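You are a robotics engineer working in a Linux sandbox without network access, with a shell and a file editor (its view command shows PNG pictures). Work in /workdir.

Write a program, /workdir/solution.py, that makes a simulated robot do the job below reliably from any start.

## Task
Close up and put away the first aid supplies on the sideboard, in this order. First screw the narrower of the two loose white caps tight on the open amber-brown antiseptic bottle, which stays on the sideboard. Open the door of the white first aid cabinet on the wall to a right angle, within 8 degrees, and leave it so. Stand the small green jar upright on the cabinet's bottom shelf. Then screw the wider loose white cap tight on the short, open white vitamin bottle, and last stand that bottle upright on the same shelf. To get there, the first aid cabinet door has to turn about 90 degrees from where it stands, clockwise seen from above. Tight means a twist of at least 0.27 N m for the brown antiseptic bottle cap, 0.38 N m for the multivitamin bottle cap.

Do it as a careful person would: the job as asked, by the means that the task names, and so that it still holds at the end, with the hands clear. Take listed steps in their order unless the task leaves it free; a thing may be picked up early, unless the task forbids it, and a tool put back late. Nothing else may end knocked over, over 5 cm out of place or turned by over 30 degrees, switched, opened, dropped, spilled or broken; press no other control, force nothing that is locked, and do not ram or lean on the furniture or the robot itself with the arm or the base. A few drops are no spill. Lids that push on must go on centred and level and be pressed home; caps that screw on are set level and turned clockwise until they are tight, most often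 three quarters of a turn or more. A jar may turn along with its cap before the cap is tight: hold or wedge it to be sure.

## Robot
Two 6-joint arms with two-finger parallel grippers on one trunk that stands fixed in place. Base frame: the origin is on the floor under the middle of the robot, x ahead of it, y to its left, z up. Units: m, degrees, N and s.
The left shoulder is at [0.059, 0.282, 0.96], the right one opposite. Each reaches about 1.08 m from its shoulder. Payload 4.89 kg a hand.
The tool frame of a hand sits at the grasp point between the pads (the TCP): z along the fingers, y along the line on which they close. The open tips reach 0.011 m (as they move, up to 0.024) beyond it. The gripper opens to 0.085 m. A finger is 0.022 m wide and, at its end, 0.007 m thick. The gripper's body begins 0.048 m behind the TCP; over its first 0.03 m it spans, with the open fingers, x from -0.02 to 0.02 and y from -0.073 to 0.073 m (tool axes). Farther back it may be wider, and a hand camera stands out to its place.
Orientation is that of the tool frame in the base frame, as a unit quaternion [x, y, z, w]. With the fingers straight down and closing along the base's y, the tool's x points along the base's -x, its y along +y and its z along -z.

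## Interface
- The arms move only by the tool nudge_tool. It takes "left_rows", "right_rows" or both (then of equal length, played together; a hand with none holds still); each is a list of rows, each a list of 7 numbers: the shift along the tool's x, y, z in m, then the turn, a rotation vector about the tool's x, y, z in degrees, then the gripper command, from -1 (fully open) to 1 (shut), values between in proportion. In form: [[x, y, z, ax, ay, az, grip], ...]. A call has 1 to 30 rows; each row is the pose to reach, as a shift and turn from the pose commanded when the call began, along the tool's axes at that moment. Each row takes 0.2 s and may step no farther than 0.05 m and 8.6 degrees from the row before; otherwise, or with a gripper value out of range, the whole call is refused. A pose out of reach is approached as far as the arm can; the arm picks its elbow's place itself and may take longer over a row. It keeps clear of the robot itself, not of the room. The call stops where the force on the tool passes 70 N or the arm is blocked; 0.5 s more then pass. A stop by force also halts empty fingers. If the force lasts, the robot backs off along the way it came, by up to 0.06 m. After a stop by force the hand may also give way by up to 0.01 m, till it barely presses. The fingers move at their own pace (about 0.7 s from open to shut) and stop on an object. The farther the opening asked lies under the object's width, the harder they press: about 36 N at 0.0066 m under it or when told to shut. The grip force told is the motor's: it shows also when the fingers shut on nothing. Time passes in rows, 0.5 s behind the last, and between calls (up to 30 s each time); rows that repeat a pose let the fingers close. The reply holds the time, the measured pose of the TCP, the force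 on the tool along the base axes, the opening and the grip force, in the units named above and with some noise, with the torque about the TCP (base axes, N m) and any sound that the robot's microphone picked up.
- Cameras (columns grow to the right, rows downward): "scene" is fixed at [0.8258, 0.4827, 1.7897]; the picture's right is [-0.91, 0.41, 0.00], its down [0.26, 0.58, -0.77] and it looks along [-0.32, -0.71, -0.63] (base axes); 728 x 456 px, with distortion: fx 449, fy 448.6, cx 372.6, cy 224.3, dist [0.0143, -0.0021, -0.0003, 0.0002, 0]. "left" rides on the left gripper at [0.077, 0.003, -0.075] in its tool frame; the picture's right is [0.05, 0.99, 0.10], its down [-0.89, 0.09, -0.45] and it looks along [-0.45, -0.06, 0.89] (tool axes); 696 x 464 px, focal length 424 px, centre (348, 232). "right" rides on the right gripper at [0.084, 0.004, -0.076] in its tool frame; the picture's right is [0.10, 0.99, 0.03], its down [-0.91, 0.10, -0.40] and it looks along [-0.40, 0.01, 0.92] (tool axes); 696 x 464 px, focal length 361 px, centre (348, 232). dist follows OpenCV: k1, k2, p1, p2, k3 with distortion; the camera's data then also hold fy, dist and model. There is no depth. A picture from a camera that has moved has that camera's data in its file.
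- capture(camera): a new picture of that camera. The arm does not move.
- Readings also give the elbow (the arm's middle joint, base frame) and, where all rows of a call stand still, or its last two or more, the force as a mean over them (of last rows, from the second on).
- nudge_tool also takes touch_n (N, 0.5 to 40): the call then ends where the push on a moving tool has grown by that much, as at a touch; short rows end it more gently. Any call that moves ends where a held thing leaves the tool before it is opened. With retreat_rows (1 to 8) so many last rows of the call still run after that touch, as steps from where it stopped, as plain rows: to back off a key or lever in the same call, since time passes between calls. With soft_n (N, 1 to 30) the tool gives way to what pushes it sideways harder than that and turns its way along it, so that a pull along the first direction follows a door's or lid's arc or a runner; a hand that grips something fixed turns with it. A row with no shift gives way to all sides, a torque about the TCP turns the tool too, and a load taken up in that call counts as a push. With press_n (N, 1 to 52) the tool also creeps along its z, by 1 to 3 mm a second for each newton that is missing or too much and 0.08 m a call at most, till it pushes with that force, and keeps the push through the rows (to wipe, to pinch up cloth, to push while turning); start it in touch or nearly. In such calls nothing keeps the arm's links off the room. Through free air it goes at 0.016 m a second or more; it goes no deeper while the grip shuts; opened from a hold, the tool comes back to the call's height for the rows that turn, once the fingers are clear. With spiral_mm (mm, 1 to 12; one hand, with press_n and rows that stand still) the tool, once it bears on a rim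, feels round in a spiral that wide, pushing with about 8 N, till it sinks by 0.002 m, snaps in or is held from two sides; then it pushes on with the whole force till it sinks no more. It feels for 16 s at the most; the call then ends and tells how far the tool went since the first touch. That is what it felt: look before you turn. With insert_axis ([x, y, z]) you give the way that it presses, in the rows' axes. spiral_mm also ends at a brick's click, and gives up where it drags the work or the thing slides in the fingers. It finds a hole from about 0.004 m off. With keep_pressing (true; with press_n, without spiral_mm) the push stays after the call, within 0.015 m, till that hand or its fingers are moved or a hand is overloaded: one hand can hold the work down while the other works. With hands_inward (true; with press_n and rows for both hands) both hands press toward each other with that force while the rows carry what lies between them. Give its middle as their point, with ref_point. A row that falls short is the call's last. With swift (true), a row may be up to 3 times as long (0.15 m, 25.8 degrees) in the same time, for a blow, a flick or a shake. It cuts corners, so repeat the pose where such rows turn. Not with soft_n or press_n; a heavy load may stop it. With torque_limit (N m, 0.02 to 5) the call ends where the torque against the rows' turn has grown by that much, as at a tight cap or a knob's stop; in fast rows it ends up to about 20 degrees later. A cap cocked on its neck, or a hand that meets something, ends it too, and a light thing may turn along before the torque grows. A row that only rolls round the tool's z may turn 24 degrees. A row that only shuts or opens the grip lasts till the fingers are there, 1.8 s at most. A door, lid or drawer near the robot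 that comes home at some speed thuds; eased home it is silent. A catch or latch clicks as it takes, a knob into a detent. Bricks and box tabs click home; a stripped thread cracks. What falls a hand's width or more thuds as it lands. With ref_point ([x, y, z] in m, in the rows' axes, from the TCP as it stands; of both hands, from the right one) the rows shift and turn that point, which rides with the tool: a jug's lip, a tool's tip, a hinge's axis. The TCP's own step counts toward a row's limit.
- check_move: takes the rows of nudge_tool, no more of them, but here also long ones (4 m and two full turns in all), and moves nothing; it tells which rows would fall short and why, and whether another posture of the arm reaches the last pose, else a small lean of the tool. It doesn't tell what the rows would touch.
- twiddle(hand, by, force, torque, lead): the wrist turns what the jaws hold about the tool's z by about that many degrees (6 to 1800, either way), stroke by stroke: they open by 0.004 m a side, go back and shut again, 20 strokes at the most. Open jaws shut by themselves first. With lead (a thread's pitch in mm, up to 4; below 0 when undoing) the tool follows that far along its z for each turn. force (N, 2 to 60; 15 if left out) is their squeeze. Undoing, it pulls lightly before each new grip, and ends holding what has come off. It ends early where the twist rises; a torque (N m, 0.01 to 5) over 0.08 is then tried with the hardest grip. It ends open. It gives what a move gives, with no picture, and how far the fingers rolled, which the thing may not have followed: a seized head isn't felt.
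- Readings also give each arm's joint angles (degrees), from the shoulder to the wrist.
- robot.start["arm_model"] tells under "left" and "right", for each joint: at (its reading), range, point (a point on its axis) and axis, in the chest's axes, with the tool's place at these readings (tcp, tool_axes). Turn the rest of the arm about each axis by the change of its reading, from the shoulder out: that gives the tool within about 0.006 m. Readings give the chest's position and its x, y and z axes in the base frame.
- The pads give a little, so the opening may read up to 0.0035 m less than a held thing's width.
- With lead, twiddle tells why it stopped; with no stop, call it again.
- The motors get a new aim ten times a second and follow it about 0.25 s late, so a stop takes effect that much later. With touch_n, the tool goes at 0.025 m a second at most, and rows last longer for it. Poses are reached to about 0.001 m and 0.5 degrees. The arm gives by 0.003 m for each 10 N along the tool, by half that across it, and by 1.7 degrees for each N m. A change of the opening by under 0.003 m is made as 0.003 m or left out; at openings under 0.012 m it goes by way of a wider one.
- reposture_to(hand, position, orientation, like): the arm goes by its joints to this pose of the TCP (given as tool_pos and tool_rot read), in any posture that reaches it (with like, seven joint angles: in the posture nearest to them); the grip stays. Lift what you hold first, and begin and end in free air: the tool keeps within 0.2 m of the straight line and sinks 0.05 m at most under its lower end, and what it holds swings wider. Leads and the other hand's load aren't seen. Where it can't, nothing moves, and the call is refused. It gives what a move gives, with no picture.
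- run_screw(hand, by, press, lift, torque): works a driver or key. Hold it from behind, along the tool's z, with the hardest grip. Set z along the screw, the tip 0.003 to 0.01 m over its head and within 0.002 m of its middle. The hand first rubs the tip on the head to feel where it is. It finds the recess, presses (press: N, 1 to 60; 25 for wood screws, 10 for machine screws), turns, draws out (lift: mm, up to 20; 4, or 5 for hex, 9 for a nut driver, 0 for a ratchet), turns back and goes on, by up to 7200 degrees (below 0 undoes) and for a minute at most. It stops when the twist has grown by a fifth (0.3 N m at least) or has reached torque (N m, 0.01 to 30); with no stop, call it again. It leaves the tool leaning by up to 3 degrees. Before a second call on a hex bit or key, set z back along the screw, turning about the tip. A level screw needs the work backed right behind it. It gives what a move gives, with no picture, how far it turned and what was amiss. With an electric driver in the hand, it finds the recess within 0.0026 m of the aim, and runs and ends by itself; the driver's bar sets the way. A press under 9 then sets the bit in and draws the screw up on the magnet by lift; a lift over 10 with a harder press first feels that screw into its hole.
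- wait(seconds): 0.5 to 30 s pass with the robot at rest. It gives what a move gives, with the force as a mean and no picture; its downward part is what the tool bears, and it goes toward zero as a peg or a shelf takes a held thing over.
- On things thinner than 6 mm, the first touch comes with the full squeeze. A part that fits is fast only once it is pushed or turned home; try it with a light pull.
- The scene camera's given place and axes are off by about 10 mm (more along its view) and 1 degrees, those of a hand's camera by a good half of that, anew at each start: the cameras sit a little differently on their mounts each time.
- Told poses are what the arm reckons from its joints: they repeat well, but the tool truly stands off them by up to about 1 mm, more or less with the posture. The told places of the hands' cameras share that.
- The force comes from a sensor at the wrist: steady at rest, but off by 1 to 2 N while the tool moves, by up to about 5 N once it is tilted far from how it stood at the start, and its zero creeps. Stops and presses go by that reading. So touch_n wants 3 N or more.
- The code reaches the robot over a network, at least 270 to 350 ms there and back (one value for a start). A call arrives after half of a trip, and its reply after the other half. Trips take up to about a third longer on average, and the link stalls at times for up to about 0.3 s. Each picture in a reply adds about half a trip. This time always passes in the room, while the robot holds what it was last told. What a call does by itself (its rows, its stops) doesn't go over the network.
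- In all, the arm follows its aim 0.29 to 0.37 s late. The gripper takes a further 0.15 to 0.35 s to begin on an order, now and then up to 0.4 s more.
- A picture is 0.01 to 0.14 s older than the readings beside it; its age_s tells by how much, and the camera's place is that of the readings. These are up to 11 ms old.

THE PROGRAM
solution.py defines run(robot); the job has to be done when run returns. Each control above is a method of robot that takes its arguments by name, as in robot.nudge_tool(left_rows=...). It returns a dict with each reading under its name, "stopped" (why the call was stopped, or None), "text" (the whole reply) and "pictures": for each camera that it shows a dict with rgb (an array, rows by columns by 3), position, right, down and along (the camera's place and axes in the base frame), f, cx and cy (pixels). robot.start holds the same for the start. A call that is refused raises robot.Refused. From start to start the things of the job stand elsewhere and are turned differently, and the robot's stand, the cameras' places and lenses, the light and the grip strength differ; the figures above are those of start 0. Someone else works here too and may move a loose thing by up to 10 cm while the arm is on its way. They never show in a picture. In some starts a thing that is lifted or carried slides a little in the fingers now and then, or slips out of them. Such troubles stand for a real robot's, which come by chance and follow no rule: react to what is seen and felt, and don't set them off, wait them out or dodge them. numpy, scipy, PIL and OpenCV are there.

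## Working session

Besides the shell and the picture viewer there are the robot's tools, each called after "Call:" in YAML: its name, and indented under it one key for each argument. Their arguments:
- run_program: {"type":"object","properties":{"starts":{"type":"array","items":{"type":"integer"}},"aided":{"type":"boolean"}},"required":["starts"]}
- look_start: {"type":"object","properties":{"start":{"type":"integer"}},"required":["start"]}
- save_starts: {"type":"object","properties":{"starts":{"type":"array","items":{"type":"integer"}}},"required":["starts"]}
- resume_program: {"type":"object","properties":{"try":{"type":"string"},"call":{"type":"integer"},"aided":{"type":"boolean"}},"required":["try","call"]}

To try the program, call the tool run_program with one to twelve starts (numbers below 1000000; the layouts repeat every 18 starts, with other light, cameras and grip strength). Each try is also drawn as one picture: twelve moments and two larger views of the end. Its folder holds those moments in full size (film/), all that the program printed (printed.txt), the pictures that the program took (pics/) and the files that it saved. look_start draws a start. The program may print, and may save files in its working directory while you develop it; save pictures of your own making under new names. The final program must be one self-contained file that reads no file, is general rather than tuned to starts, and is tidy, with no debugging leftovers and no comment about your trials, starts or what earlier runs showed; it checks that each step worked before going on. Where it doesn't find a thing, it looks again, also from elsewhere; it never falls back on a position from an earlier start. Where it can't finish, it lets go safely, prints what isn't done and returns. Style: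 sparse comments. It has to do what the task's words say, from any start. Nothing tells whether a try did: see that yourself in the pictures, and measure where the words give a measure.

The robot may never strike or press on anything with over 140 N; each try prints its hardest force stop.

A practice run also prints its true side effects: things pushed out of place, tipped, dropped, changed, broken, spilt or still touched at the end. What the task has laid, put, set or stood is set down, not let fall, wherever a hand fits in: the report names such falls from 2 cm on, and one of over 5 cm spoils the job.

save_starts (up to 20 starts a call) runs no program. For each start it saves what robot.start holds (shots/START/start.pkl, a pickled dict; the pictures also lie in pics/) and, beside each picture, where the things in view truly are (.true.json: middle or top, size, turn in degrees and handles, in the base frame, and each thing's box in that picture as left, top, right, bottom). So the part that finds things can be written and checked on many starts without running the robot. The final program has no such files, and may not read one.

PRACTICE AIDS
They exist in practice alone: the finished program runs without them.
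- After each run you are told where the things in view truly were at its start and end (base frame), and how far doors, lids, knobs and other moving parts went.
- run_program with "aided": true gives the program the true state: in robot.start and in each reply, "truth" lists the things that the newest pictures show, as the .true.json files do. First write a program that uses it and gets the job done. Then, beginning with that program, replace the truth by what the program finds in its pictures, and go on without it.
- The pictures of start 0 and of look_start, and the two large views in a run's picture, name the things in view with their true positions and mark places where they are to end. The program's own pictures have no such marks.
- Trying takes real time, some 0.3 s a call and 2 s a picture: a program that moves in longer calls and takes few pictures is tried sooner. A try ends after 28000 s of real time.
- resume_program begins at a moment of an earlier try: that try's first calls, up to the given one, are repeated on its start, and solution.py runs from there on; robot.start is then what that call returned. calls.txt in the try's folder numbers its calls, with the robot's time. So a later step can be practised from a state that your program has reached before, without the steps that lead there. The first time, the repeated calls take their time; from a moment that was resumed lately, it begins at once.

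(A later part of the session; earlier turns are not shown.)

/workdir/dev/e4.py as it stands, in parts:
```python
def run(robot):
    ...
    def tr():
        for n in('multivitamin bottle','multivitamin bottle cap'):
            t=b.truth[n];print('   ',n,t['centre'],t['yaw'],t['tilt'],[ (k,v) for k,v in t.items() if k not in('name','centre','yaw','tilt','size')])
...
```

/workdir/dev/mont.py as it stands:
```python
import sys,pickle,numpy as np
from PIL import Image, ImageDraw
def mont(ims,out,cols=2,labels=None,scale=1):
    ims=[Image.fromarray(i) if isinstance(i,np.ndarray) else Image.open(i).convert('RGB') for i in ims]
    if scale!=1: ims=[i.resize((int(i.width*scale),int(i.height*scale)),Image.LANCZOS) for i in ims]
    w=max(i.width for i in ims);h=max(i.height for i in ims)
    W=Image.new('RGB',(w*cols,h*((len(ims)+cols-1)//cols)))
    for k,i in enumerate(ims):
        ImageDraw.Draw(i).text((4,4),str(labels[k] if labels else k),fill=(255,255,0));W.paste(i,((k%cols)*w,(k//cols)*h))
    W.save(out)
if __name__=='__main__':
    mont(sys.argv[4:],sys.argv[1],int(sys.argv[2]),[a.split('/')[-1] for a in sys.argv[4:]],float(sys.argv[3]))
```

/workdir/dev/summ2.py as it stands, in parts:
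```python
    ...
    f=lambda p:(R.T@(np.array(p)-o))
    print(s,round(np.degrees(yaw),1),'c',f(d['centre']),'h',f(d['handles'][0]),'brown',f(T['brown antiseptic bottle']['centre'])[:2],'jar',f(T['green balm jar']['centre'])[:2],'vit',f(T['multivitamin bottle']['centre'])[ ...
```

```bash
cd /workdir; mkdir -p src
cat > src/p1_geometry.py <<'E'
"""Cap two bottles, open the wall cabinet and stand the supplies on its bottom shelf.

All work is done in a room frame found from the pictures: origin at the back right corner of the
sideboard's top, x into the wall, y to the left, z up. Units are metres and radians. A pose is a
4 x 4 matrix, and most helpers take whole batches of poses or points.
"""
import itertools
from dataclasses import dataclass, field, replace
from functools import cached_property, lru_cache

import cv2
import numpy as np
from scipy import ndimage
from scipy.optimize import least_squares
from scipy.spatial.distance import cdist
from scipy.spatial.transform import Rotation

DEG = np.pi / 180
AHEAD, LEFT, UP = np.eye(3)
RANDOM = np.random.default_rng(0)

TABLE_DEPTH, TABLE_LENGTH, USUAL_TABLE_HEIGHT = 0.418, 1.4, 0.8

# Cabinet sizes; places are counted from the lower end of the hinge.
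DOOR_WIDTH, DOOR_HEIGHT, DOOR_THICKNESS = 0.358, 0.456, 0.016
KNOB = np.array([-0.0255, -0.3128, 0.1825])
LETTERING = np.array([0.0, -0.159, 0.329])
PANEL, SHELF_TOP, SHELF_ROOM = 0.012, 0.010, 0.138

UPPER_ARM, FOREARM, WRIST_SIDE, WRIST_LINK, TOOL_LENGTH = 0.425, 0.392, 0.134, 0.1, 0.242
JOINT_LOW = np.array([-170, -95, 2, -66, -170, -175]) * DEG
JOINT_HIGH = np.array([170, 112, 164, 273, 170, 175]) * DEG
JOINT_RESERVE = np.array([4, 3, 12, 4, 4, 6]) * DEG
OPEN, NARROW = 0.085, 0.014


class Trouble(Exception):
    """A step did not work out; it may work after a new look."""


@dataclass(frozen=True)
class Shape:
    """A round thing, given by its outline as (radius, height) from the foot upwards."""
    name: str
    outline: tuple

    @property
    def radius(self):
        return max(r for r, _ in self.outline)

    @property
    def height(self):
        return self.outline[-1][1]

    def radius_at(self, z):
        radii, heights = zip(*self.outline)
        return np.interp(z, heights, radii, left=0, right=0)


BROWN = Shape("antiseptic bottle", ((0.0225, 0), (0.025, 0.004), (0.025, 0.088), (0.0228, 0.098),
                                    (0.0175, 0.108), (0.0115, 0.114), (0.0115, 0.132)))
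VITAMIN = Shape("vitamin bottle", ((0.0235, 0), (0.026, 0.004), (0.026, 0.066), (0.024, 0.073),
                                   (0.0192, 0.081), (0.0192, 0.096)))
JAR = Shape("green jar", ((0.0195, 0), (0.0215, 0.003), (0.0215, 0.03), (0.016, 0.038),
                          (0.018, 0.041), (0.018, 0.054)))
NARROW_CAP = Shape("narrow cap", ((0.015, 0), (0.0147, 0.015), (0.014, 0.016)))
WIDE_CAP = Shape("wide cap", ((0.022, 0), (0.0217, 0.017), (0.021, 0.018)))


# ---------------------------------------------------------------- geometry

def unit(v):
    return v / np.maximum(np.linalg.norm(v, axis=-1, keepdims=True), 1e-12)


def vector(x, y, z):
    return np.stack(np.broadcast_arrays(x, y, z), -1).astype(float)


def make_pose(rotation=np.eye(3), place=np.zeros(3)):
    pose = np.zeros(np.broadcast_shapes(np.shape(rotation)[:-2], np.shape(place)[:-1]) + (4, 4))
    pose[..., :3, :3], pose[..., :3, 3], pose[..., 3, 3] = rotation, place, 1
    return pose


def yaw_pose(yaw, place=np.zeros(3)):
    c, s = np.cos(yaw), np.sin(yaw)
    return make_pose(np.stack([vector(c, s, 0), vector(-s, c, 0), vector(0 * c, 0, 1)], -1), place)


def small_pose(twist):
    return make_pose(Rotation.from_rotvec(twist[3:]).as_matrix(), twist[:3])


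def shifted(pose, by):
    return make_pose(pose[..., :3, :3], pose[..., :3, 3] + by)


def apply(pose, points):
    return np.einsum("...ij,...j->...i", pose[..., :3, :3], points) + pose[..., :3, 3]


def grid(*axes):
    return np.stack(np.meshgrid(*axes, indexing="ij"), -1).reshape(-1, len(axes))


def box_distance(points, low, high):
    over = [np.maximum(low[k] - points[..., k], points[..., k] - high[k]) for k in range(3)]
    outside = np.sqrt(sum(np.maximum(o, 0) ** 2 for o in over))
    return outside + np.minimum(np.maximum.reduce(over), 0)


def post_distance(points, foot, radius, height):
    out = np.hypot(points[..., 0] - foot[0], points[..., 1] - foot[1]) - radius
    over = np.abs(points[..., 2] - foot[2] - height / 2) - height / 2
    return np.hypot(np.maximum(out, 0), np.maximum(over, 0)) + np.minimum(np.maximum(out, over), 0)


# ---------------------------------------------------------------- arm model

def tip_reach(width):
    """How far the fingertips stand beyond the TCP at this opening."""
    return np.sqrt(0.0572 ** 2 - (width / 2 - 0.005) ** 2) - 0.033


def hand_balls(width):
    """Balls (x, y, z, radius) in the tool frame that cover the gripper and its camera."""
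    tip, half = tip_reach(width), width / 2
    balls = [(0, 0, z, 0.04) for z in (-0.2, -0.17, -0.14, -0.115)]
    balls += [(0.08, 0, -0.099, 0.02), (0.052, 0, -0.113, 0.012), (0, 0, -0.076, 0.028)]
    for s in (-1, 1):
        knuckle = np.array([0, s * (half + 0.019), tip - 0.05, 0.015])
        root = np.array([0, s * 0.056, 2 * tip - 0.11, 0.016])
        balls += [*np.linspace(knuckle, root, 3), (0, s * 0.022, -0.078, 0.026),
                  (0, s * (half + 0.009), tip - 0.044, 0.014),
                  (0, s * (half / 2 + 0.011), tip / 2 - 0.062, 0.02)]
        balls += [(-0.043, s * 0.007, z, 0.0125) for z in (-0.094, -0.112)]
        for x in (-1, 1):
            balls += [(x * 0.008, s * (half + 0.004), tip - 0.0035, 0.004),
                      (x * 0.005, s * (half + 0.007), tip - 0.013, 0.0075),
                      (x * 0.005, s * (half + 0.007), tip - 0.027, 0.0075)]
    return np.array(balls)


# Balls over the links: (share of the upper arm, of the forearm, inward, along the wrist, radius).
UPPER_BALLS = ([(0, 0, 0, 0, 0.078), (0, 0, 0.07, 0, 0.066), (0, 0, 0.145, 0, 0.074),
                (1, 0, 0.145, 0, 0.072), (1, 0, 0.075, 0, 0.064), (1, 0, 0.015, 0, 0.062)]
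               + [(t, 0, 0.138, 0, 0.056) for t in np.linspace(0.13, 0.87, 8)])
FOREARM_BALLS = [(1, t, 0.007, 0, 0.044) for t in np.linspace(0.13, 0.88, 9)]
WRIST_BALLS = [(1, 1, -0.012, 0, 0.048), (1, 1, 0.035, 0, 0.045), (1, 1, 0.085, 0, 0.045),
               (1, 1, WRIST_SIDE, -0.016, 0.049), (1, 1, WRIST_SIDE, 0.025, 0.045),
               (1, 1, WRIST_SIDE, 0.062, 0.045)]
LINK_BALLS = np.array(UPPER_BALLS + FOREARM_BALLS + WRIST_BALLS)
WRIST_END_BALLS = np.array([(0, 0, -0.258, 0.049), (0, 0, -0.228, 0.044)])


@lru_cache(64)
def tool_balls(width):
    return np.vstack([WRIST_END_BALLS, hand_balls(width)])


class Arm:
    """Kinematics and last known state of one arm."""

    def __init__(self, name, base):
        self.name, self.side = name, 1 if name == "left" else -1
        self.base_on_robot = self.base = make_pose(place=base)
        self.joints = self.pose = self.aim = self.force = self.torque = self.rest = None
        self.width = self.opening = OPEN

    def plane(self, q1):
        """Forward and outward directions of the plane in which the arm bends."""
        heading = np.arctan2(self.base[1, 0], self.base[0, 0]) - self.side * q1
        c, s = np.cos(heading), np.sin(heading)
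        return vector(c, s, 0), self.side * vector(-s, c, 0)

    def chain(self, joints):
        forward, outward = self.plane(joints[..., 0])
        _, q2, q3, q4, q5, q6 = np.moveaxis(joints, -1, 0)[..., None]
        upper = UPPER_ARM * (np.sin(q2) * forward + np.cos(q2) * UP)
        fore = FOREARM * (np.sin(q2 + q3) * forward + np.cos(q2 + q3) * UP)
        dip = q2 + q3 - q4
        wrist = np.cos(dip) * forward - np.sin(dip) * UP
        z = -np.cos(q5) * outward - np.sin(q5) * (np.sin(dip) * forward + np.cos(dip) * UP)
        x = -wrist * np.cos(q6) + self.side * np.cross(z, wrist) * np.sin(q6)
        tcp = (self.base[:3, 3] + upper + fore - WRIST_SIDE * outward + WRIST_LINK * wrist
               + TOOL_LENGTH * z)
        links = np.stack([upper, fore, -outward, wrist], -2)
        return links, make_pose(np.stack([x, np.cross(z, x), z], -1), tcp)

    def forward(self, joints):
        return self.chain(joints)[1]

    def inverse(self, pose, posture):
        """Joints for a posture (signs of wrist and shoulder); NaN where out of reach."""
        flip, shoulder = posture
        z = pose[..., :3, 2]
        centre = pose[..., :3, 3] - TOOL_LENGTH * z - self.base[:3, 3]
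        local = centre @ self.base[:3, :3]
        with np.errstate(invalid="ignore"):
            skew = np.arcsin(WRIST_SIDE / np.hypot(local[..., 0], local[..., 1]))
            q1 = (-self.side * np.arctan2(local[..., 1], local[..., 0])
                  - np.where(shoulder > 0, skew, np.pi - skew))
            forward, outward = self.plane(q1)
            q5 = flip * np.arccos(np.clip(-np.sum(z * outward, -1), -1, 1))
            dip = np.arctan2(-flip * np.sum(z * forward, -1), -flip * z[..., 2])
            out = np.sum(centre * forward, -1) - WRIST_LINK * np.cos(dip)
            high = centre[..., 2] + WRIST_LINK * np.sin(dip)
            q3 = np.arccos((out ** 2 + high ** 2 - UPPER_ARM ** 2 - FOREARM ** 2)
                           / (2 * UPPER_ARM * FOREARM))
        q2 = np.arctan2(out, high) - np.arctan2(FOREARM * np.sin(q3),
                                                UPPER_ARM + FOREARM * np.cos(q3))
        wrist = np.cos(dip)[..., None] * forward - np.sin(dip)[..., None] * UP
        x = pose[..., :3, 0]
        q6 = np.arctan2(self.side * np.sum(np.cross(z, wrist) * x, -1), -np.sum(wrist * x, -1))
        middle = (JOINT_LOW + JOINT_HIGH) / 2
        joints = np.stack([q1, q2, q3, q2 + q3 - dip, q5, q6], -1)
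        joints = (joints - middle + np.pi) % (2 * np.pi) - np.pi + middle
        usable = within_limits(joints) & (np.abs(posture_measures(joints)) > 1).all(-1)
        return np.where(usable[..., None], joints, np.nan)

    def balls(self, joints, on_tool):
        """Centres and radii of the balls over the links, then of those on the tool."""
        links, tool = self.chain(joints)
        moved = on_tool[:, :3] @ np.swapaxes(tool[..., :3, :3], -1, -2) + tool[..., None, :3, 3]
        centres = np.concatenate([self.base[:3, 3] + LINK_BALLS[:, :4] @ links, moved], -2)
        return centres, np.concatenate([LINK_BALLS[:, 4], on_tool[:, 3]])


def within_limits(joints):
    return ((joints > JOINT_LOW + JOINT_RESERVE) & (joints < JOINT_HIGH - JOINT_RESERVE)).all(-1)


def posture_measures(joints):
    """Signed distances from the wrist and shoulder singularities; under 1 is too near."""
    _, q2, q3, q4, q5, _ = np.moveaxis(joints, -1, 0)
    out = UPPER_ARM * np.sin(q2) + FOREARM * np.sin(q2 + q3) + WRIST_LINK * np.cos(q2 + q3 - q4)
    return np.stack([q5 / (12 * DEG), out / 0.06], -1)


def posture_of(joints):
    return tuple(np.sign(posture_measures(joints)))


# ---------------------------------------------------------------- room model

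CELL = 0.004
FIELD_CORNER = np.array([-0.5, -0.08, 0.0])
FIELD_CELLS = (126, 251, 76)
TALLEST_CLUTTER = 0.24


@dataclass(frozen=True)
class Room:
    """What is known of the surroundings. Whatever has not been seen yet counts as blocked."""
    robot: np.ndarray
    hinge: np.ndarray = None
    door: float = 0.0
    clutter: np.ndarray = None
    things: dict = field(default_factory=dict)
    shelf_boxes: tuple = ()

    def without(self, *shapes):
        return replace(self, things={s: p for s, p in self.things.items() if s not in shapes})

    def with_thing(self, shape, foot):
        return replace(self, things={**self.things, shape: np.asarray(foot, float)})

    @cached_property
    def boxes(self):
        seen_to = 0 if self.clutter is None else FIELD_CORNER[1] + CELL * FIELD_CELLS[1] - 0.06
        boxes = [((0, -9, -9), (9, 9, 9)),
                 ((-TABLE_DEPTH, 0, -9), (0, TABLE_LENGTH, 0)),
                 ((-TABLE_DEPTH - 0.025, 0, -9), (0, TABLE_LENGTH, -0.06)),
                 ((-TABLE_DEPTH, seen_to, 0), (0, TABLE_LENGTH, TALLEST_CLUTTER))]
        if self.hinge is None:
            return boxes + [((-0.2, -9, TALLEST_CLUTTER), (0, 9, 9))]
        front, wide, high = DOOR_THICKNESS, DOOR_WIDTH + 0.002, DOOR_HEIGHT + 0.002
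        carcass = [((front, -wide, -0.002), (1, 0.002, SHELF_TOP)),
                   ((front, -wide, SHELF_TOP + SHELF_ROOM), (1, 0.002, high)),
                   ((front, -wide, 0), (1, PANEL - wide, high)),
                   ((front, -2 * PANEL, 0), (1, 0.002, high)), *self.shelf_boxes]
        return boxes + [(self.hinge + low, self.hinge + top) for low, top in carcass]

    def door_distance(self, points, angle, knob=True):
        local = apply(yaw_pose(angle), points - self.hinge)
        gap = box_distance(local, (0, -DOOR_WIDTH, 0), (DOOR_THICKNESS, 0, DOOR_HEIGHT))
        return np.minimum(gap, np.linalg.norm(local - KNOB, axis=-1) - 0.018) if knob else gap

    def loose_distance(self, points):
        gaps = [post_distance(points, foot, shape.radius, shape.height + 0.004)
                for shape, foot in self.things.items()]
        if self.clutter is not None:
            index = (points - FIELD_CORNER) / CELL
            inside = np.clip(index, 0, np.array(FIELD_CELLS) - 1)
            near = self.clutter[tuple(np.moveaxis(np.rint(inside).astype(int), -1, 0))]
            gaps.append(near + 0.7 * CELL * np.abs(index - inside).max(-1))
        return np.minimum.reduce(gaps + [np.ones(points.shape[:-1])])

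    def fixed_distance(self, points):
        return np.minimum.reduce([box_distance(points, *box) for box in self.boxes])

    def trunk_distance(self, points):
        local = apply(np.linalg.inv(self.robot), points)
        return np.minimum.reduce([box_distance(local, (-0.15, -0.57, 0), (0.15, 0.57, 0.8)),
                                  post_distance(local, (-0.1, 0, 0.8), 0.04, 0.75),
                                  box_distance(local, (-0.13, -0.11, 1.45), (0.05, 0.11, 1.64))])


@dataclass(frozen=True)
class Space:
    """The room as one arm meets it: with a given opening, load and other arm."""
    arm: Arm
    room: Room
    width: float
    other: tuple
    load: np.ndarray = None

    def clearance(self, joints, door=None):
        """Least gap for each row of joints, -1 for NaN. With door angles, the knob is held."""
        gaps = np.full(joints.shape[:-1], -1.0)
        valid = np.isfinite(joints).all(-1)
        angles = np.broadcast_to(self.room.door if door is None else door, valid.shape)[valid]
        joints = joints[valid]
        parts = [self.gaps(joints[k:k + 400], angles[k:k + 400, None], door is None)
                 for k in range(0, len(joints), 400)]
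        gaps[valid] = np.concatenate(parts or [[]])
        return gaps

    def gaps(self, joints, door, knob):
        own = tool_balls(self.width)
        centres, radii = self.arm.balls(joints, own if self.load is None else np.vstack([own, self.load]))
        gap = self.room.fixed_distance(centres)
        load = slice(len(LINK_BALLS) + len(own), None)
        gap[:, load] = np.where(np.abs(centres[:, load, 2] - 0.03) < 0.03, 1, gap[:, load])
        gap = np.minimum.reduce([gap, self.room.loose_distance(centres),
                                 self.room.trunk_distance(centres) - 0.01])
        if self.room.hinge is not None:
            gap = np.minimum(gap, self.room.door_distance(centres, door, knob))
        if self.other is not None:
            apart = cdist(centres.reshape(-1, 3), self.other[0]) - self.other[1]
            gap = np.minimum(gap, apart.min(-1).reshape(gap.shape) - 0.004)
        least = (gap - radii).min(-1)
        upper, fore = len(UPPER_BALLS), len(UPPER_BALLS) + len(FOREARM_BALLS)
        for a, b in ((slice(upper), slice(fore, None)), (slice(upper, fore), slice(len(LINK_BALLS) + 2, None))):
            square = ((centres[:, a] ** 2).sum(-1)[:, :, None] + (centres[:, b] ** 2).sum(-1)[:, None]
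                      - 2 * centres[:, a] @ np.swapaxes(centres[:, b], 1, 2))
            apart = np.sqrt(np.abs(square)) - radii[a, None] - radii[b]
            least = np.minimum(least, apart.min((1, 2)) - 0.004)
        return least


# ---------------------------------------------------------------- path search

class Search:
    """Two-tree random search through any set of coordinates that can be turned into joints."""

    def __init__(self, space, low, high, scale, to_joints=np.asarray):
        self.space, self.to_joints = space, to_joints
        self.low, self.high, self.scale = np.array(low), np.array(high), np.array(scale)
        self.margin, self.ends = 0.0, []

    def length(self, path):
        return np.linalg.norm(np.diff(path, axis=0) * self.scale, axis=1).sum()

    def advance(self, a, b):
        """The farthest free state on the way from a to b, and whether that is b."""
        states = np.linspace(a, b, int(self.length([a, b]) / max(self.margin, 0.008)) + 3)
        joints = self.to_joints(states)
        margin = np.full(len(states), self.margin)
        for end, gap in self.ends:
            away = np.linalg.norm((states - end) * self.scale, axis=1)
            margin = np.minimum(margin, gap - 0.001 + 0.1 * np.maximum(away - 0.02, 0))
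        step = np.abs(np.diff(joints, axis=0)).max(-1)
        measures = posture_measures(joints)
        # A singularity may only be crossed briskly, or the arm would not follow the plan.
        lingers = (np.abs(measures[1:]) < 0.9) & (np.abs(np.diff(measures, axis=0)) < 3.5 * step[:, None])
        free = (self.space.clearance(joints[1:]) >= margin[1:]) & (step < 0.3) & ~lingers.any(-1)
        return (b, True) if free.all() else (states[max(np.argmin(free) - 1, 0)], False)

    def grow(self, start, goal, tries):
        trees = [([start], [None]), ([goal], [None])]
        for turn in range(tries):
            target, tips = RANDOM.uniform(self.low, self.high), []
            for states, parents in (trees[turn % 2], trees[1 - turn % 2]):
                near = np.argmin(np.linalg.norm((np.array(states) - target) * self.scale, axis=1))
                if not tips:
                    moved = RANDOM.random(len(start)) < RANDOM.choice([0.5, 1])
                    target = states[near] + (target - states[near]) * moved * RANDOM.uniform(0.2, 0.8)
                target, arrived = self.advance(states[near], target)
                if self.length([states[near], target]) < 0.005 and not (arrived and tips):
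                    break
                states.append(target)
                parents.append(near)
                tips.append(arrived)
            if tips[1:] == [True]:
                return branch(*trees[0])[::-1] + branch(*trees[1])[1:]
        return None

    def shorten(self, path):
        for _ in range(60):
            if len(path) < 3:
                break
            i, j = sorted(RANDOM.choice(len(path) - 1, 2, replace=False))
            a = path[i] + (path[i + 1] - path[i]) * RANDOM.random()
            b = path[j] + (path[j + 1] - path[j]) * RANDOM.random()
            if self.length([a, b]) < 0.95 * self.length([a, *path[i + 1:j + 1], b]) and self.advance(a, b)[1]:
                path = path[:i + 1] + [a, b] + path[j + 1:]
        short, i = [path[0]], 0
        while i < len(path) - 1:
            i = next((j for j in range(len(path) - 1, i + 1, -1) if self.advance(path[i], path[j])[1]), i + 1)
            short.append(path[i])
        return short

    def path(self, start, goal, margins, tries=400):
        """Corner states of a free path that keeps the first of the margins it can; else None."""
        gaps = self.space.clearance(self.to_joints(np.array([start, goal])))
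        if gaps[0] < -0.02 or gaps[1] < -0.002:
            return None
        self.ends = list(zip((start, goal), gaps))
        for self.margin in margins:
            if self.advance(start, goal)[1]:
                return [start, goal]
            found = []
            while len(found) < 3 and (path := self.grow(start, goal, tries)):
                found.append(self.shorten(path))
            if found:
                return min(found, key=self.length)
        return None


def branch(states, parents):
    path, k = [], len(states) - 1
    while k is not None:
        path.append(states[k])
        k = parents[k]
    return path


def joint_path(space, start, goal):
    search = Search(space, JOINT_LOW + JOINT_RESERVE, JOINT_HIGH - JOINT_RESERVE,
                    (0.7, 0.7, 0.5, 0.28, 0.26, 0.1))
    return search.path(start, goal, (0.035, 0.02, 0.012))
E
cat > dev/lib.py <<'E'
import sys,pickle,json,time,glob,os
sys.path.insert(0,'/workdir/dev')
from mont import mont
for _f in sorted(glob.glob('/workdir/src/p*.py')): exec(compile(open(_f).read(),_f,'exec'))
np.set_printoptions(precision=4,suppress=True,linewidth=200)
def start(s): return pickle.load(open(f'/workdir/shots/{s}/start.pkl','rb'))
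HINGE=np.array([-.147,.429,.322])
def true_frame(s):
    "pose of robot base in room frame"
    T={t['name']:t for t in json.load(open(f'/workdir/shots/{s%18}/pics/000_scene.true.json'))['things']}
    d=T['first aid cabinet door'];v=np.array(d['handles'][0])-d['pivot'];yaw=np.arctan2(v[1],v[0])+94.65*DEG
    W=yaw_pose(yaw,[*d['pivot'][:2],T['green balm jar']['foot_top_z'][0]])@make_pose(place=-HINGE*[1,1,0])
    return np.linalg.inv(W),T
def arms_for(F):
    A=[Arm('left',[.06,.42,.96]),Arm('right',[.06,-.42,.96])]
    for a in A: a.base=F@a.base_on_robot
    return A
NAMES={'brown antiseptic bottle':BROWN,'multivitamin bottle':VITAMIN,'green balm jar':JAR,'brown antiseptic bottle cap':NARROW_CAP,'multivitamin bottle cap':WIDE_CAP}
E
cat > dev/t5.py <<'E'
from lib import *
def G(p,yaw,pitch,up):
    z=vector(np.cos(pitch),0,-np.sin(pitch));x=vector(np.sin(pitch),0,np.cos(pitch))*np.asarray(up)[...,None]
    return yaw_pose(yaw,p)@make_pose(np.stack([x,np.cross(z,x),z],-1))
for s in (0,7,6,10,8,9,3):
  F,T=true_frame(s);A=arms_for(F);print(s,[a.base[:3,3]-HINGE*[1,1,0] for a in A])
  for door in (90,95):
    room=Room(F,HINGE,door*DEG,np.ones(FIELD_CELLS))
    for a in A:
      for post in itertools.product((1,-1),(1,-1)):
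        g=grid(np.arange(-.31,-.14,.02),np.arange(-60,61,10)*DEG,np.array([5,10,15,20,35,40,45])*DEG,[1,-1])
        P=G(HINGE+vector(.062,g[:,0],.01+.04),g[:,1],g[:,2],g[:,3]);q=a.inverse(P,post);t=time.time()
        c=Space(a,room,.06,None).clearance(q);k=c.argmax()
        if c[k]>-.02: print('   shelf',door,a.name,post,(c>.003).sum(),round(c[k],4),g[k]/[1,DEG,DEG,1],(q[k]/DEG).round(),sorted(set(g[c>.003,0].round(2).tolist())))
  for a in A:
      for post in itertools.product((1,-1),(1,-1)):
        g=grid(np.arange(-50,81,10)*DEG,np.arange(-50,81,10)*DEG,[1,-1]);u=np.linspace(0,1,10);ang=u*92*DEG
        yaw=-ang+g[:,:1]*(1-u)+g[:,1:2]*u;k=apply(yaw_pose(-ang,HINGE),KNOB)
        z=vector(np.cos(yaw),np.sin(yaw),0);y=UP*g[:,2,None,None]+0*z;P=make_pose(np.stack([np.cross(y,z),y,z],-1),k-z*.01)
        P=np.concatenate([shifted(P[:,:1],-z[:,:1]*.08),P,shifted(P[:,-1:],-z[:,-1:]*.05)],1)
        q=a.inverse(P,post);c=Space(a,room,.05,None).clearance(q,np.r_[0,ang,ang[-1]]).min(1);c[~(np.abs(np.diff(q,axis=1)).max((1,2))<.7)]=-1
        sc=np.minimum(c,.008)-.001*(abs(g[:,0])+abs(g[:,1]));k=sc.argmax()
        if c[k]>-.02: print('   door',a.name,post,(c>.003).sum(),round(c[k],4),g[k]/[DEG,DEG,1],(q[k,0]/DEG).round(),(q[k,-1]/DEG).round())
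E
cd dev; time python3 t5.py
```

```text
0 [array([-1.1001,  0.2107,  0.16  ]), array([-0.5797, -0.4487,  0.16  ])]
   shelf 90 right (1, 1) 240 0.0255 [-0.21 10.   10.   -1.  ] [-30.  16. 115. 210.  89.  -0.] [-0.29, -0.27, -0.25, -0.23, -0.21, -0.19, -0.17, -0.15]
   shelf 90 right (-1, 1) 176 0.0255 [ -0.27 -30.    10.    -1.  ] [ -19.   20.   77.   -8. -139. -168.] [-0.29, -0.27, -0.25, -0.23, -0.21, -0.19, -0.17, -0.15]
   shelf 95 right (1, 1) 254 0.0255 [-0.21 10.   10.   -1.  ] [-30.  16. 115. 210.  89.  -0.] [-0.29, -0.27, -0.25, -0.23, -0.21, -0.19, -0.17, -0.15]
   shelf 95 right (-1, 1) 180 0.0255 [ -0.27 -30.    10.    -1.  ] [ -19.   20.   77.   -8. -139. -168.] [-0.29, -0.27, -0.25, -0.23, -0.21, -0.19, -0.17, -0.15]
7 [array([-1.1503,  0.2048,  0.159 ]), array([-0.5196, -0.35  ,  0.159 ])]
   shelf 90 right (1, 1) 234 0.0255 [ -0.27 -30.    10.    -1.  ] [-39.  12. 120. 208. 129.   8.] [-0.29, -0.27, -0.25, -0.23, -0.21, -0.19, -0.17, -0.15]
   shelf 90 right (1, -1) 1 0.0102 [-0.27  0.   20.   -1.  ] [ 166.  -90.   97.  -59.   58. -167.] [-0.27]
   shelf 90 right (-1, 1) 187 0.0251 [-0.15  0.    5.    1.  ] [ -38.   -0.  104.    8. -101.    1.] [-0.29, -0.27, -0.25, -0.23, -0.21, -0.19, -0.17, -0.15]
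   shelf 95 right (1, 1) 246 0.0255 [ -0.27 -30.    10.    -1.  ] [-39.  12. 120. 208. 129.   8.] [-0.29, -0.27, -0.25, -0.23, -0.21, -0.19, -0.17, -0.15]
   shelf 95 right (1, -1) 1 0.0102 [-0.27  0.   20.   -1.  ] [ 166.  -90.   97.  -59.   58. -167.] [-0.27]
   shelf 95 right (-1, 1) 194 0.0251 [-0.15  0.    5.    1.  ] [ -38.   -0.  104.    8. -101.    1.] [-0.29, -0.27, -0.25, -0.23, -0.21, -0.19, -0.17, -0.15]
6 [array([-0.5308,  0.1145,  0.153 ]), array([-1.0715, -0.5284,  0.153 ])]
   shelf 90 left (1, 1) 0 -0.0143 [ -0.17 -20.     5.    -1.  ] [-30.  14. 120. 219.  80.  -1.] []
   shelf 90 left (1, -1) 19 0.0244 [-0.19 20.   15.   -1.  ] [-160.  -92.   65.  -59.   18. -123.] [-0.25, -0.23, -0.21, -0.19, -0.17, -0.15]
   shelf 90 left (-1, 1) 0 -0.0157 [-0.29 30.    5.    1.  ] [   2.   40.   49.  -17. -161.   15.] []
   shelf 90 left (-1, -1) 13 0.009 [-0.17 50.    5.   -1.  ] [-161.  -92.   65.  228.  -20.  166.] [-0.21, -0.19, -0.17, -0.15]
   shelf 95 left (1, 1) 0 -0.0029 [-0.25 30.    5.    1.  ] [  -1.   35.   86.  198.  159. -167.] []
   shelf 95 left (1, -1) 19 0.0244 [-0.19 20.   15.   -1.  ] [-160.  -92.   65.  -59.   18. -123.] [-0.25, -0.23, -0.21, -0.19, -0.17, -0.15]
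   shelf 95 left (-1, 1) 0 -0.0029 [-0.25 30.    5.    1.  ] [  -1.   34.   59.  -11. -159.   13.] []
   shelf 95 left (-1, -1) 13 0.009 [-0.17 50.    5.   -1.  ] [-161.  -92.   65.  228.  -20.  166.] [-0.21, -0.19, -0.17, -0.15]
10 [array([-0.534 ,  0.0871,  0.152 ]), array([-1.132 , -0.5028,  0.152 ])]
   shelf 90 left (1, 1) 0 -0.0095 [-0.23 40.    5.    1.  ] [  -9.   35.   87.  190.  166. -160.] []
   shelf 90 left (1, -1) 9 0.0244 [-0.23 20.   15.   -1.  ] [-165.  -91.   62.  -60.   18. -122.] [-0.25, -0.23, -0.21]
   shelf 90 left (-1, 1) 0 -0.0139 [-0.25 30.   10.    1.  ] [  -9.   33.   57.  -24. -155.   22.] []
   shelf 90 left (-1, -1) 0 0.0016 [-0.23 50.   15.   -1.  ] [-166.  -89.   64.  206.  -25.  144.] []
   shelf 95 left (1, 1) 6 0.0123 [-0.23 40.    5.   -1.  ] [ -9.  35.  87. 190. 166.  20.] [-0.23, -0.21]
   shelf 95 left (1, -1) 9 0.0244 [-0.23 20.   15.   -1.  ] [-165.  -91.   62.  -60.   18. -122.] [-0.25, -0.23, -0.21]
   shelf 95 left (-1, 1) 0 0.0012 [-0.27 10.    5.    1.  ] [ -12.   20.   79.    2. -133.    5.] []
   shelf 95 left (-1, -1) 0 0.0016 [-0.23 50.   15.   -1.  ] [-166.  -89.   64.  206.  -25.  144.] []
8 [array([-0.8133,  0.2452,  0.155 ]), array([-0.8412, -0.5943,  0.155 ])]
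   shelf 90 left (1, 1) 0 -0.0034 [-0.23 10.    5.   -1.  ] [ 28.  73.  14. 171. 129.   4.] []
   shelf 90 left (1, -1) 4 0.0246 [ -0.15 -10.     5.     1.  ] [-142.  -76.   22.  222.   61.    3.] [-0.19, -0.17, -0.15]
   shelf 90 left (-1, -1) 58 0.0255 [-0.21 20.   10.   -1.  ] [-133.  -86.   17.   47.  -23.   24.] [-0.29, -0.27, -0.25, -0.23, -0.21, -0.19, -0.17, -0.15]
   shelf 90 right (1, 1) 195 0.0255 [-0.19 20.   10.   -1.  ] [ 17.  54.  50. 184.  85.  -1.] [-0.29, -0.27, -0.25, -0.23, -0.21, -0.19, -0.17, -0.15]
   shelf 90 right (1, -1) 6 0.0246 [-0.23 10.    5.    1.  ] [-142.  -72.   14.  217.   64.    2.] [-0.27, -0.25, -0.23]
   shelf 90 right (-1, 1) 6 0.0246 [-0.23 10.    5.    1.  ] [ 17.  58.  15. -22. -95.   0.] [-0.27, -0.25, -0.23]
   shelf 90 right (-1, -1) 16 0.0226 [ -0.27 -30.    15.    -1.  ] [-137.  -92.   35.   73.  -24.   38.] [-0.29, -0.27, -0.25, -0.23, -0.21, -0.19, -0.17, -0.15]
   shelf 95 left (1, 1) 2 0.0105 [-0.23 10.    5.   -1.  ] [ 28.  73.  14. 171. 129.   4.] [-0.27, -0.23]
   shelf 95 left (1, -1) 6 0.0246 [ -0.15 -10.     5.     1.  ] [-142.  -76.   22.  222.   61.    3.] [-0.19, -0.17, -0.15]
   shelf 95 left (-1, -1) 58 0.0255 [-0.21 20.   10.   -1.  ] [-133.  -86.   17.   47.  -23.   24.] [-0.29, -0.27, -0.25, -0.23, -0.21, -0.19, -0.17, -0.15]
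   shelf 95 right (1, 1) 195 0.0255 [-0.19 20.   10.   -1.  ] [ 17.  54.  50. 184.  85.  -1.] [-0.29, -0.27, -0.25, -0.23, -0.21, -0.19, -0.17, -0.15]
   shelf 95 right (1, -1) 6 0.0246 [-0.23 10.    5.    1.  ] [-142.  -72.   14.  217.   64.    2.] [-0.27, -0.25, -0.23]
   shelf 95 right (-1, 1) 6 0.0246 [-0.23 10.    5.    1.  ] [ 17.  58.  15. -22. -95.   0.] [-0.27, -0.25, -0.23]
   shelf 95 right (-1, -1) 43 0.0244 [ -0.25 -30.    15.    -1.  ] [-136.  -89.   30.   73.  -23.   39.] [-0.29, -0.27, -0.25, -0.23, -0.21, -0.19, -0.17, -0.15]
   door left (1, 1) 48 0.0108 [ 0. 50.  1.] [ 38.  48.  47. 185. 130. -90.] [-29. -16. 130. 204.  20. -90.]
   door right (1, 1) 22 0.0108 [ 0. 80.  1.] [ 18.  24.  86. 200. 106.  90.] [ 63.  51.  42. 183. 163.  90.]
9 [array([-0.781 ,  0.3054,  0.162 ]), array([-0.7092, -0.5316,  0.162 ])]
   shelf 90 left (1, 1) 0 -0.0078 [-0.21 10.    5.   -1.  ] [ 38.  74.  14. 171. 133.   5.] []
   shelf 90 left (1, -1) 3 0.0208 [ -0.15 -10.     5.     1.  ] [-130.  -76.   21.  222.   55.    3.] [-0.19, -0.17, -0.15]
   shelf 90 left (-1, -1) 57 0.0255 [-0.25  0.   10.   -1.  ] [-123.  -91.   25.   40.  -39.   13.] [-0.29, -0.27, -0.25, -0.23, -0.21, -0.19, -0.17, -0.15]
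   shelf 90 right (1, 1) 244 0.0255 [-0.21 20.   10.   -1.  ] [  6.  33.  89. 201.  81.  -2.] [-0.29, -0.27, -0.25, -0.23, -0.21, -0.19, -0.17, -0.15]
   shelf 90 right (1, -1) 75 0.0251 [-0.21  0.    5.    1.  ] [-141.  -91.   62.  247.   46.    5.] [-0.29, -0.27, -0.25, -0.23, -0.21, -0.19, -0.17, -0.15]
   shelf 90 right (-1, 1) 159 0.0255 [ -0.25 -30.    10.    -1.  ] [  19.   49.   30.  -27. -143. -166.] [-0.29, -0.27, -0.25, -0.23, -0.21, -0.19, -0.17, -0.15]
   shelf 90 right (-1, -1) 0 -0.0026 [ -0.27 -50.    20.    -1.  ] [-140.  -90.   55.  158.  -21.  104.] []
   shelf 95 left (1, 1) 0 -0.006 [-0.21 10.    5.   -1.  ] [ 38.  74.  14. 171. 133.   5.] []
   shelf 95 left (1, -1) 6 0.0246 [ -0.15 -10.     5.     1.  ] [-130.  -76.   21.  222.   55.    3.] [-0.19, -0.17, -0.15]
   shelf 95 left (-1, -1) 57 0.0255 [-0.25  0.   10.   -1.  ] [-123.  -91.   25.   40.  -39.   13.] [-0.29, -0.27, -0.25, -0.23, -0.21, -0.19, -0.17, -0.15]
   shelf 95 right (1, 1) 258 0.0255 [-0.21 20.   10.   -1.  ] [  6.  33.  89. 201.  81.  -2.] [-0.29, -0.27, -0.25, -0.23, -0.21, -0.19, -0.17, -0.15]
   shelf 95 right (1, -1) 96 0.0255 [ -0.25 -10.    10.    -1.  ] [-141.  -87.   54.  253.   38. -167.] [-0.29, -0.27, -0.25, -0.23, -0.21, -0.19, -0.17, -0.15]
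   shelf 95 right (-1, 1) 161 0.0255 [ -0.25 -30.    10.    -1.  ] [  19.   49.   30.  -27. -143. -166.] [-0.29, -0.27, -0.25, -0.23, -0.21, -0.19, -0.17, -0.15]
   shelf 95 right (-1, -1) 2 0.0088 [ -0.27 -50.    15.    -1.  ] [-139.  -91.   55.  164.  -16.  110.] [-0.27]
   door left (1, 1) 50 0.0109 [-10.  40.   1.] [ 47.  46.  52. 188. 122. -90.] [-17. -14. 130. 206.  16. -90.]
3 [array([-0.7376,  0.245 ,  0.155 ]), array([-0.8403, -0.5887,  0.155 ])]
   shelf 90 left (1, 1) 0 -0.0035 [-0.17 40.    5.    1.  ] [  27.   73.   14.  160.  163. -163.] []
   shelf 90 left (1, -1) 42 0.0251 [-0.19  0.    5.    1.  ] [-138.  -80.   32.  230.   41.    6.] [-0.29, -0.27, -0.25, -0.23, -0.21, -0.19, -0.17, -0.15]
   shelf 90 left (-1, -1) 11 0.0244 [-0.21 30.   15.   -1.  ] [-134.  -92.   42.  106.  -16.   65.] [-0.25, -0.23, -0.21, -0.19, -0.17, -0.15]
   shelf 90 right (1, 1) 202 0.0255 [ -0.25 -30.    10.    -1.  ] [ 31.  71.  15. 159. 143.  13.] [-0.29, -0.27, -0.25, -0.23, -0.21, -0.19, -0.17, -0.15]
   shelf 90 right (1, -1) 8 0.0246 [-0.23 10.    5.    1.  ] [-137.  -74.   17.  219.   64.    2.] [-0.27, -0.25, -0.23, -0.21]
   shelf 90 right (-1, 1) 8 0.0246 [-0.23 10.    5.    1.  ] [ 22.  57.  18. -20. -95.   0.] [-0.27, -0.25, -0.23, -0.21]
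   shelf 90 right (-1, -1) 14 0.0202 [ -0.23 -20.    20.    -1.  ] [-131.  -91.   37.   73.  -34.   33.] [-0.29, -0.27, -0.25, -0.23, -0.21, -0.19, -0.15]
   shelf 95 left (1, 1) 2 0.0038 [-0.17 40.    5.    1.  ] [  27.   73.   14.  160.  163. -163.] [-0.17]
   shelf 95 left (1, -1) 43 0.0251 [-0.15  0.    5.    1.  ] [-140.  -84.   42.  236.   44.    5.] [-0.29, -0.27, -0.25, -0.23, -0.21, -0.19, -0.17, -0.15]
   shelf 95 left (-1, -1) 11 0.0244 [-0.21 30.   15.   -1.  ] [-134.  -92.   42.  106.  -16.   65.] [-0.25, -0.23, -0.21, -0.19, -0.17, -0.15]
   shelf 95 right (1, 1) 202 0.0255 [ -0.25 -30.    10.    -1.  ] [ 31.  71.  15. 159. 143.  13.] [-0.29, -0.27, -0.25, -0.23, -0.21, -0.19, -0.17, -0.15]
   shelf 95 right (1, -1) 8 0.0246 [-0.23 10.    5.    1.  ] [-137.  -74.   17.  219.   64.    2.] [-0.27, -0.25, -0.23, -0.21]
   shelf 95 right (-1, 1) 8 0.0246 [-0.23 10.    5.    1.  ] [ 22.  57.  18. -20. -95.   0.] [-0.27, -0.25, -0.23, -0.21]
   shelf 95 right (-1, -1) 34 0.0244 [ -0.25 -30.    15.    -1.  ] [-131.  -90.   32.   73.  -23.   39.] [-0.29, -0.27, -0.25, -0.23, -0.21, -0.19, -0.17, -0.15]
   door left (1, 1) 42 0.0108 [ 0. 60.  1.] [ 37.  41.  60. 191. 134. -90.] [-40. -39. 141. 192.  25. -90.]
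   door left (-1, 1) 24 0.0108 [-20.  60.   1.] [  28.   28.   52.  -11. -105.   90.] [-40. -38. 111. -17. -25.  90.]
   door right (1, 1) 22 0.0108 [ 0. 80.  1.] [ 23.  24.  87. 201. 106.  90.] [ 68.  49.  45. 184. 163.  90.]
real	0m4.716s
user	0m4.663s
sys	0m0.143s
```

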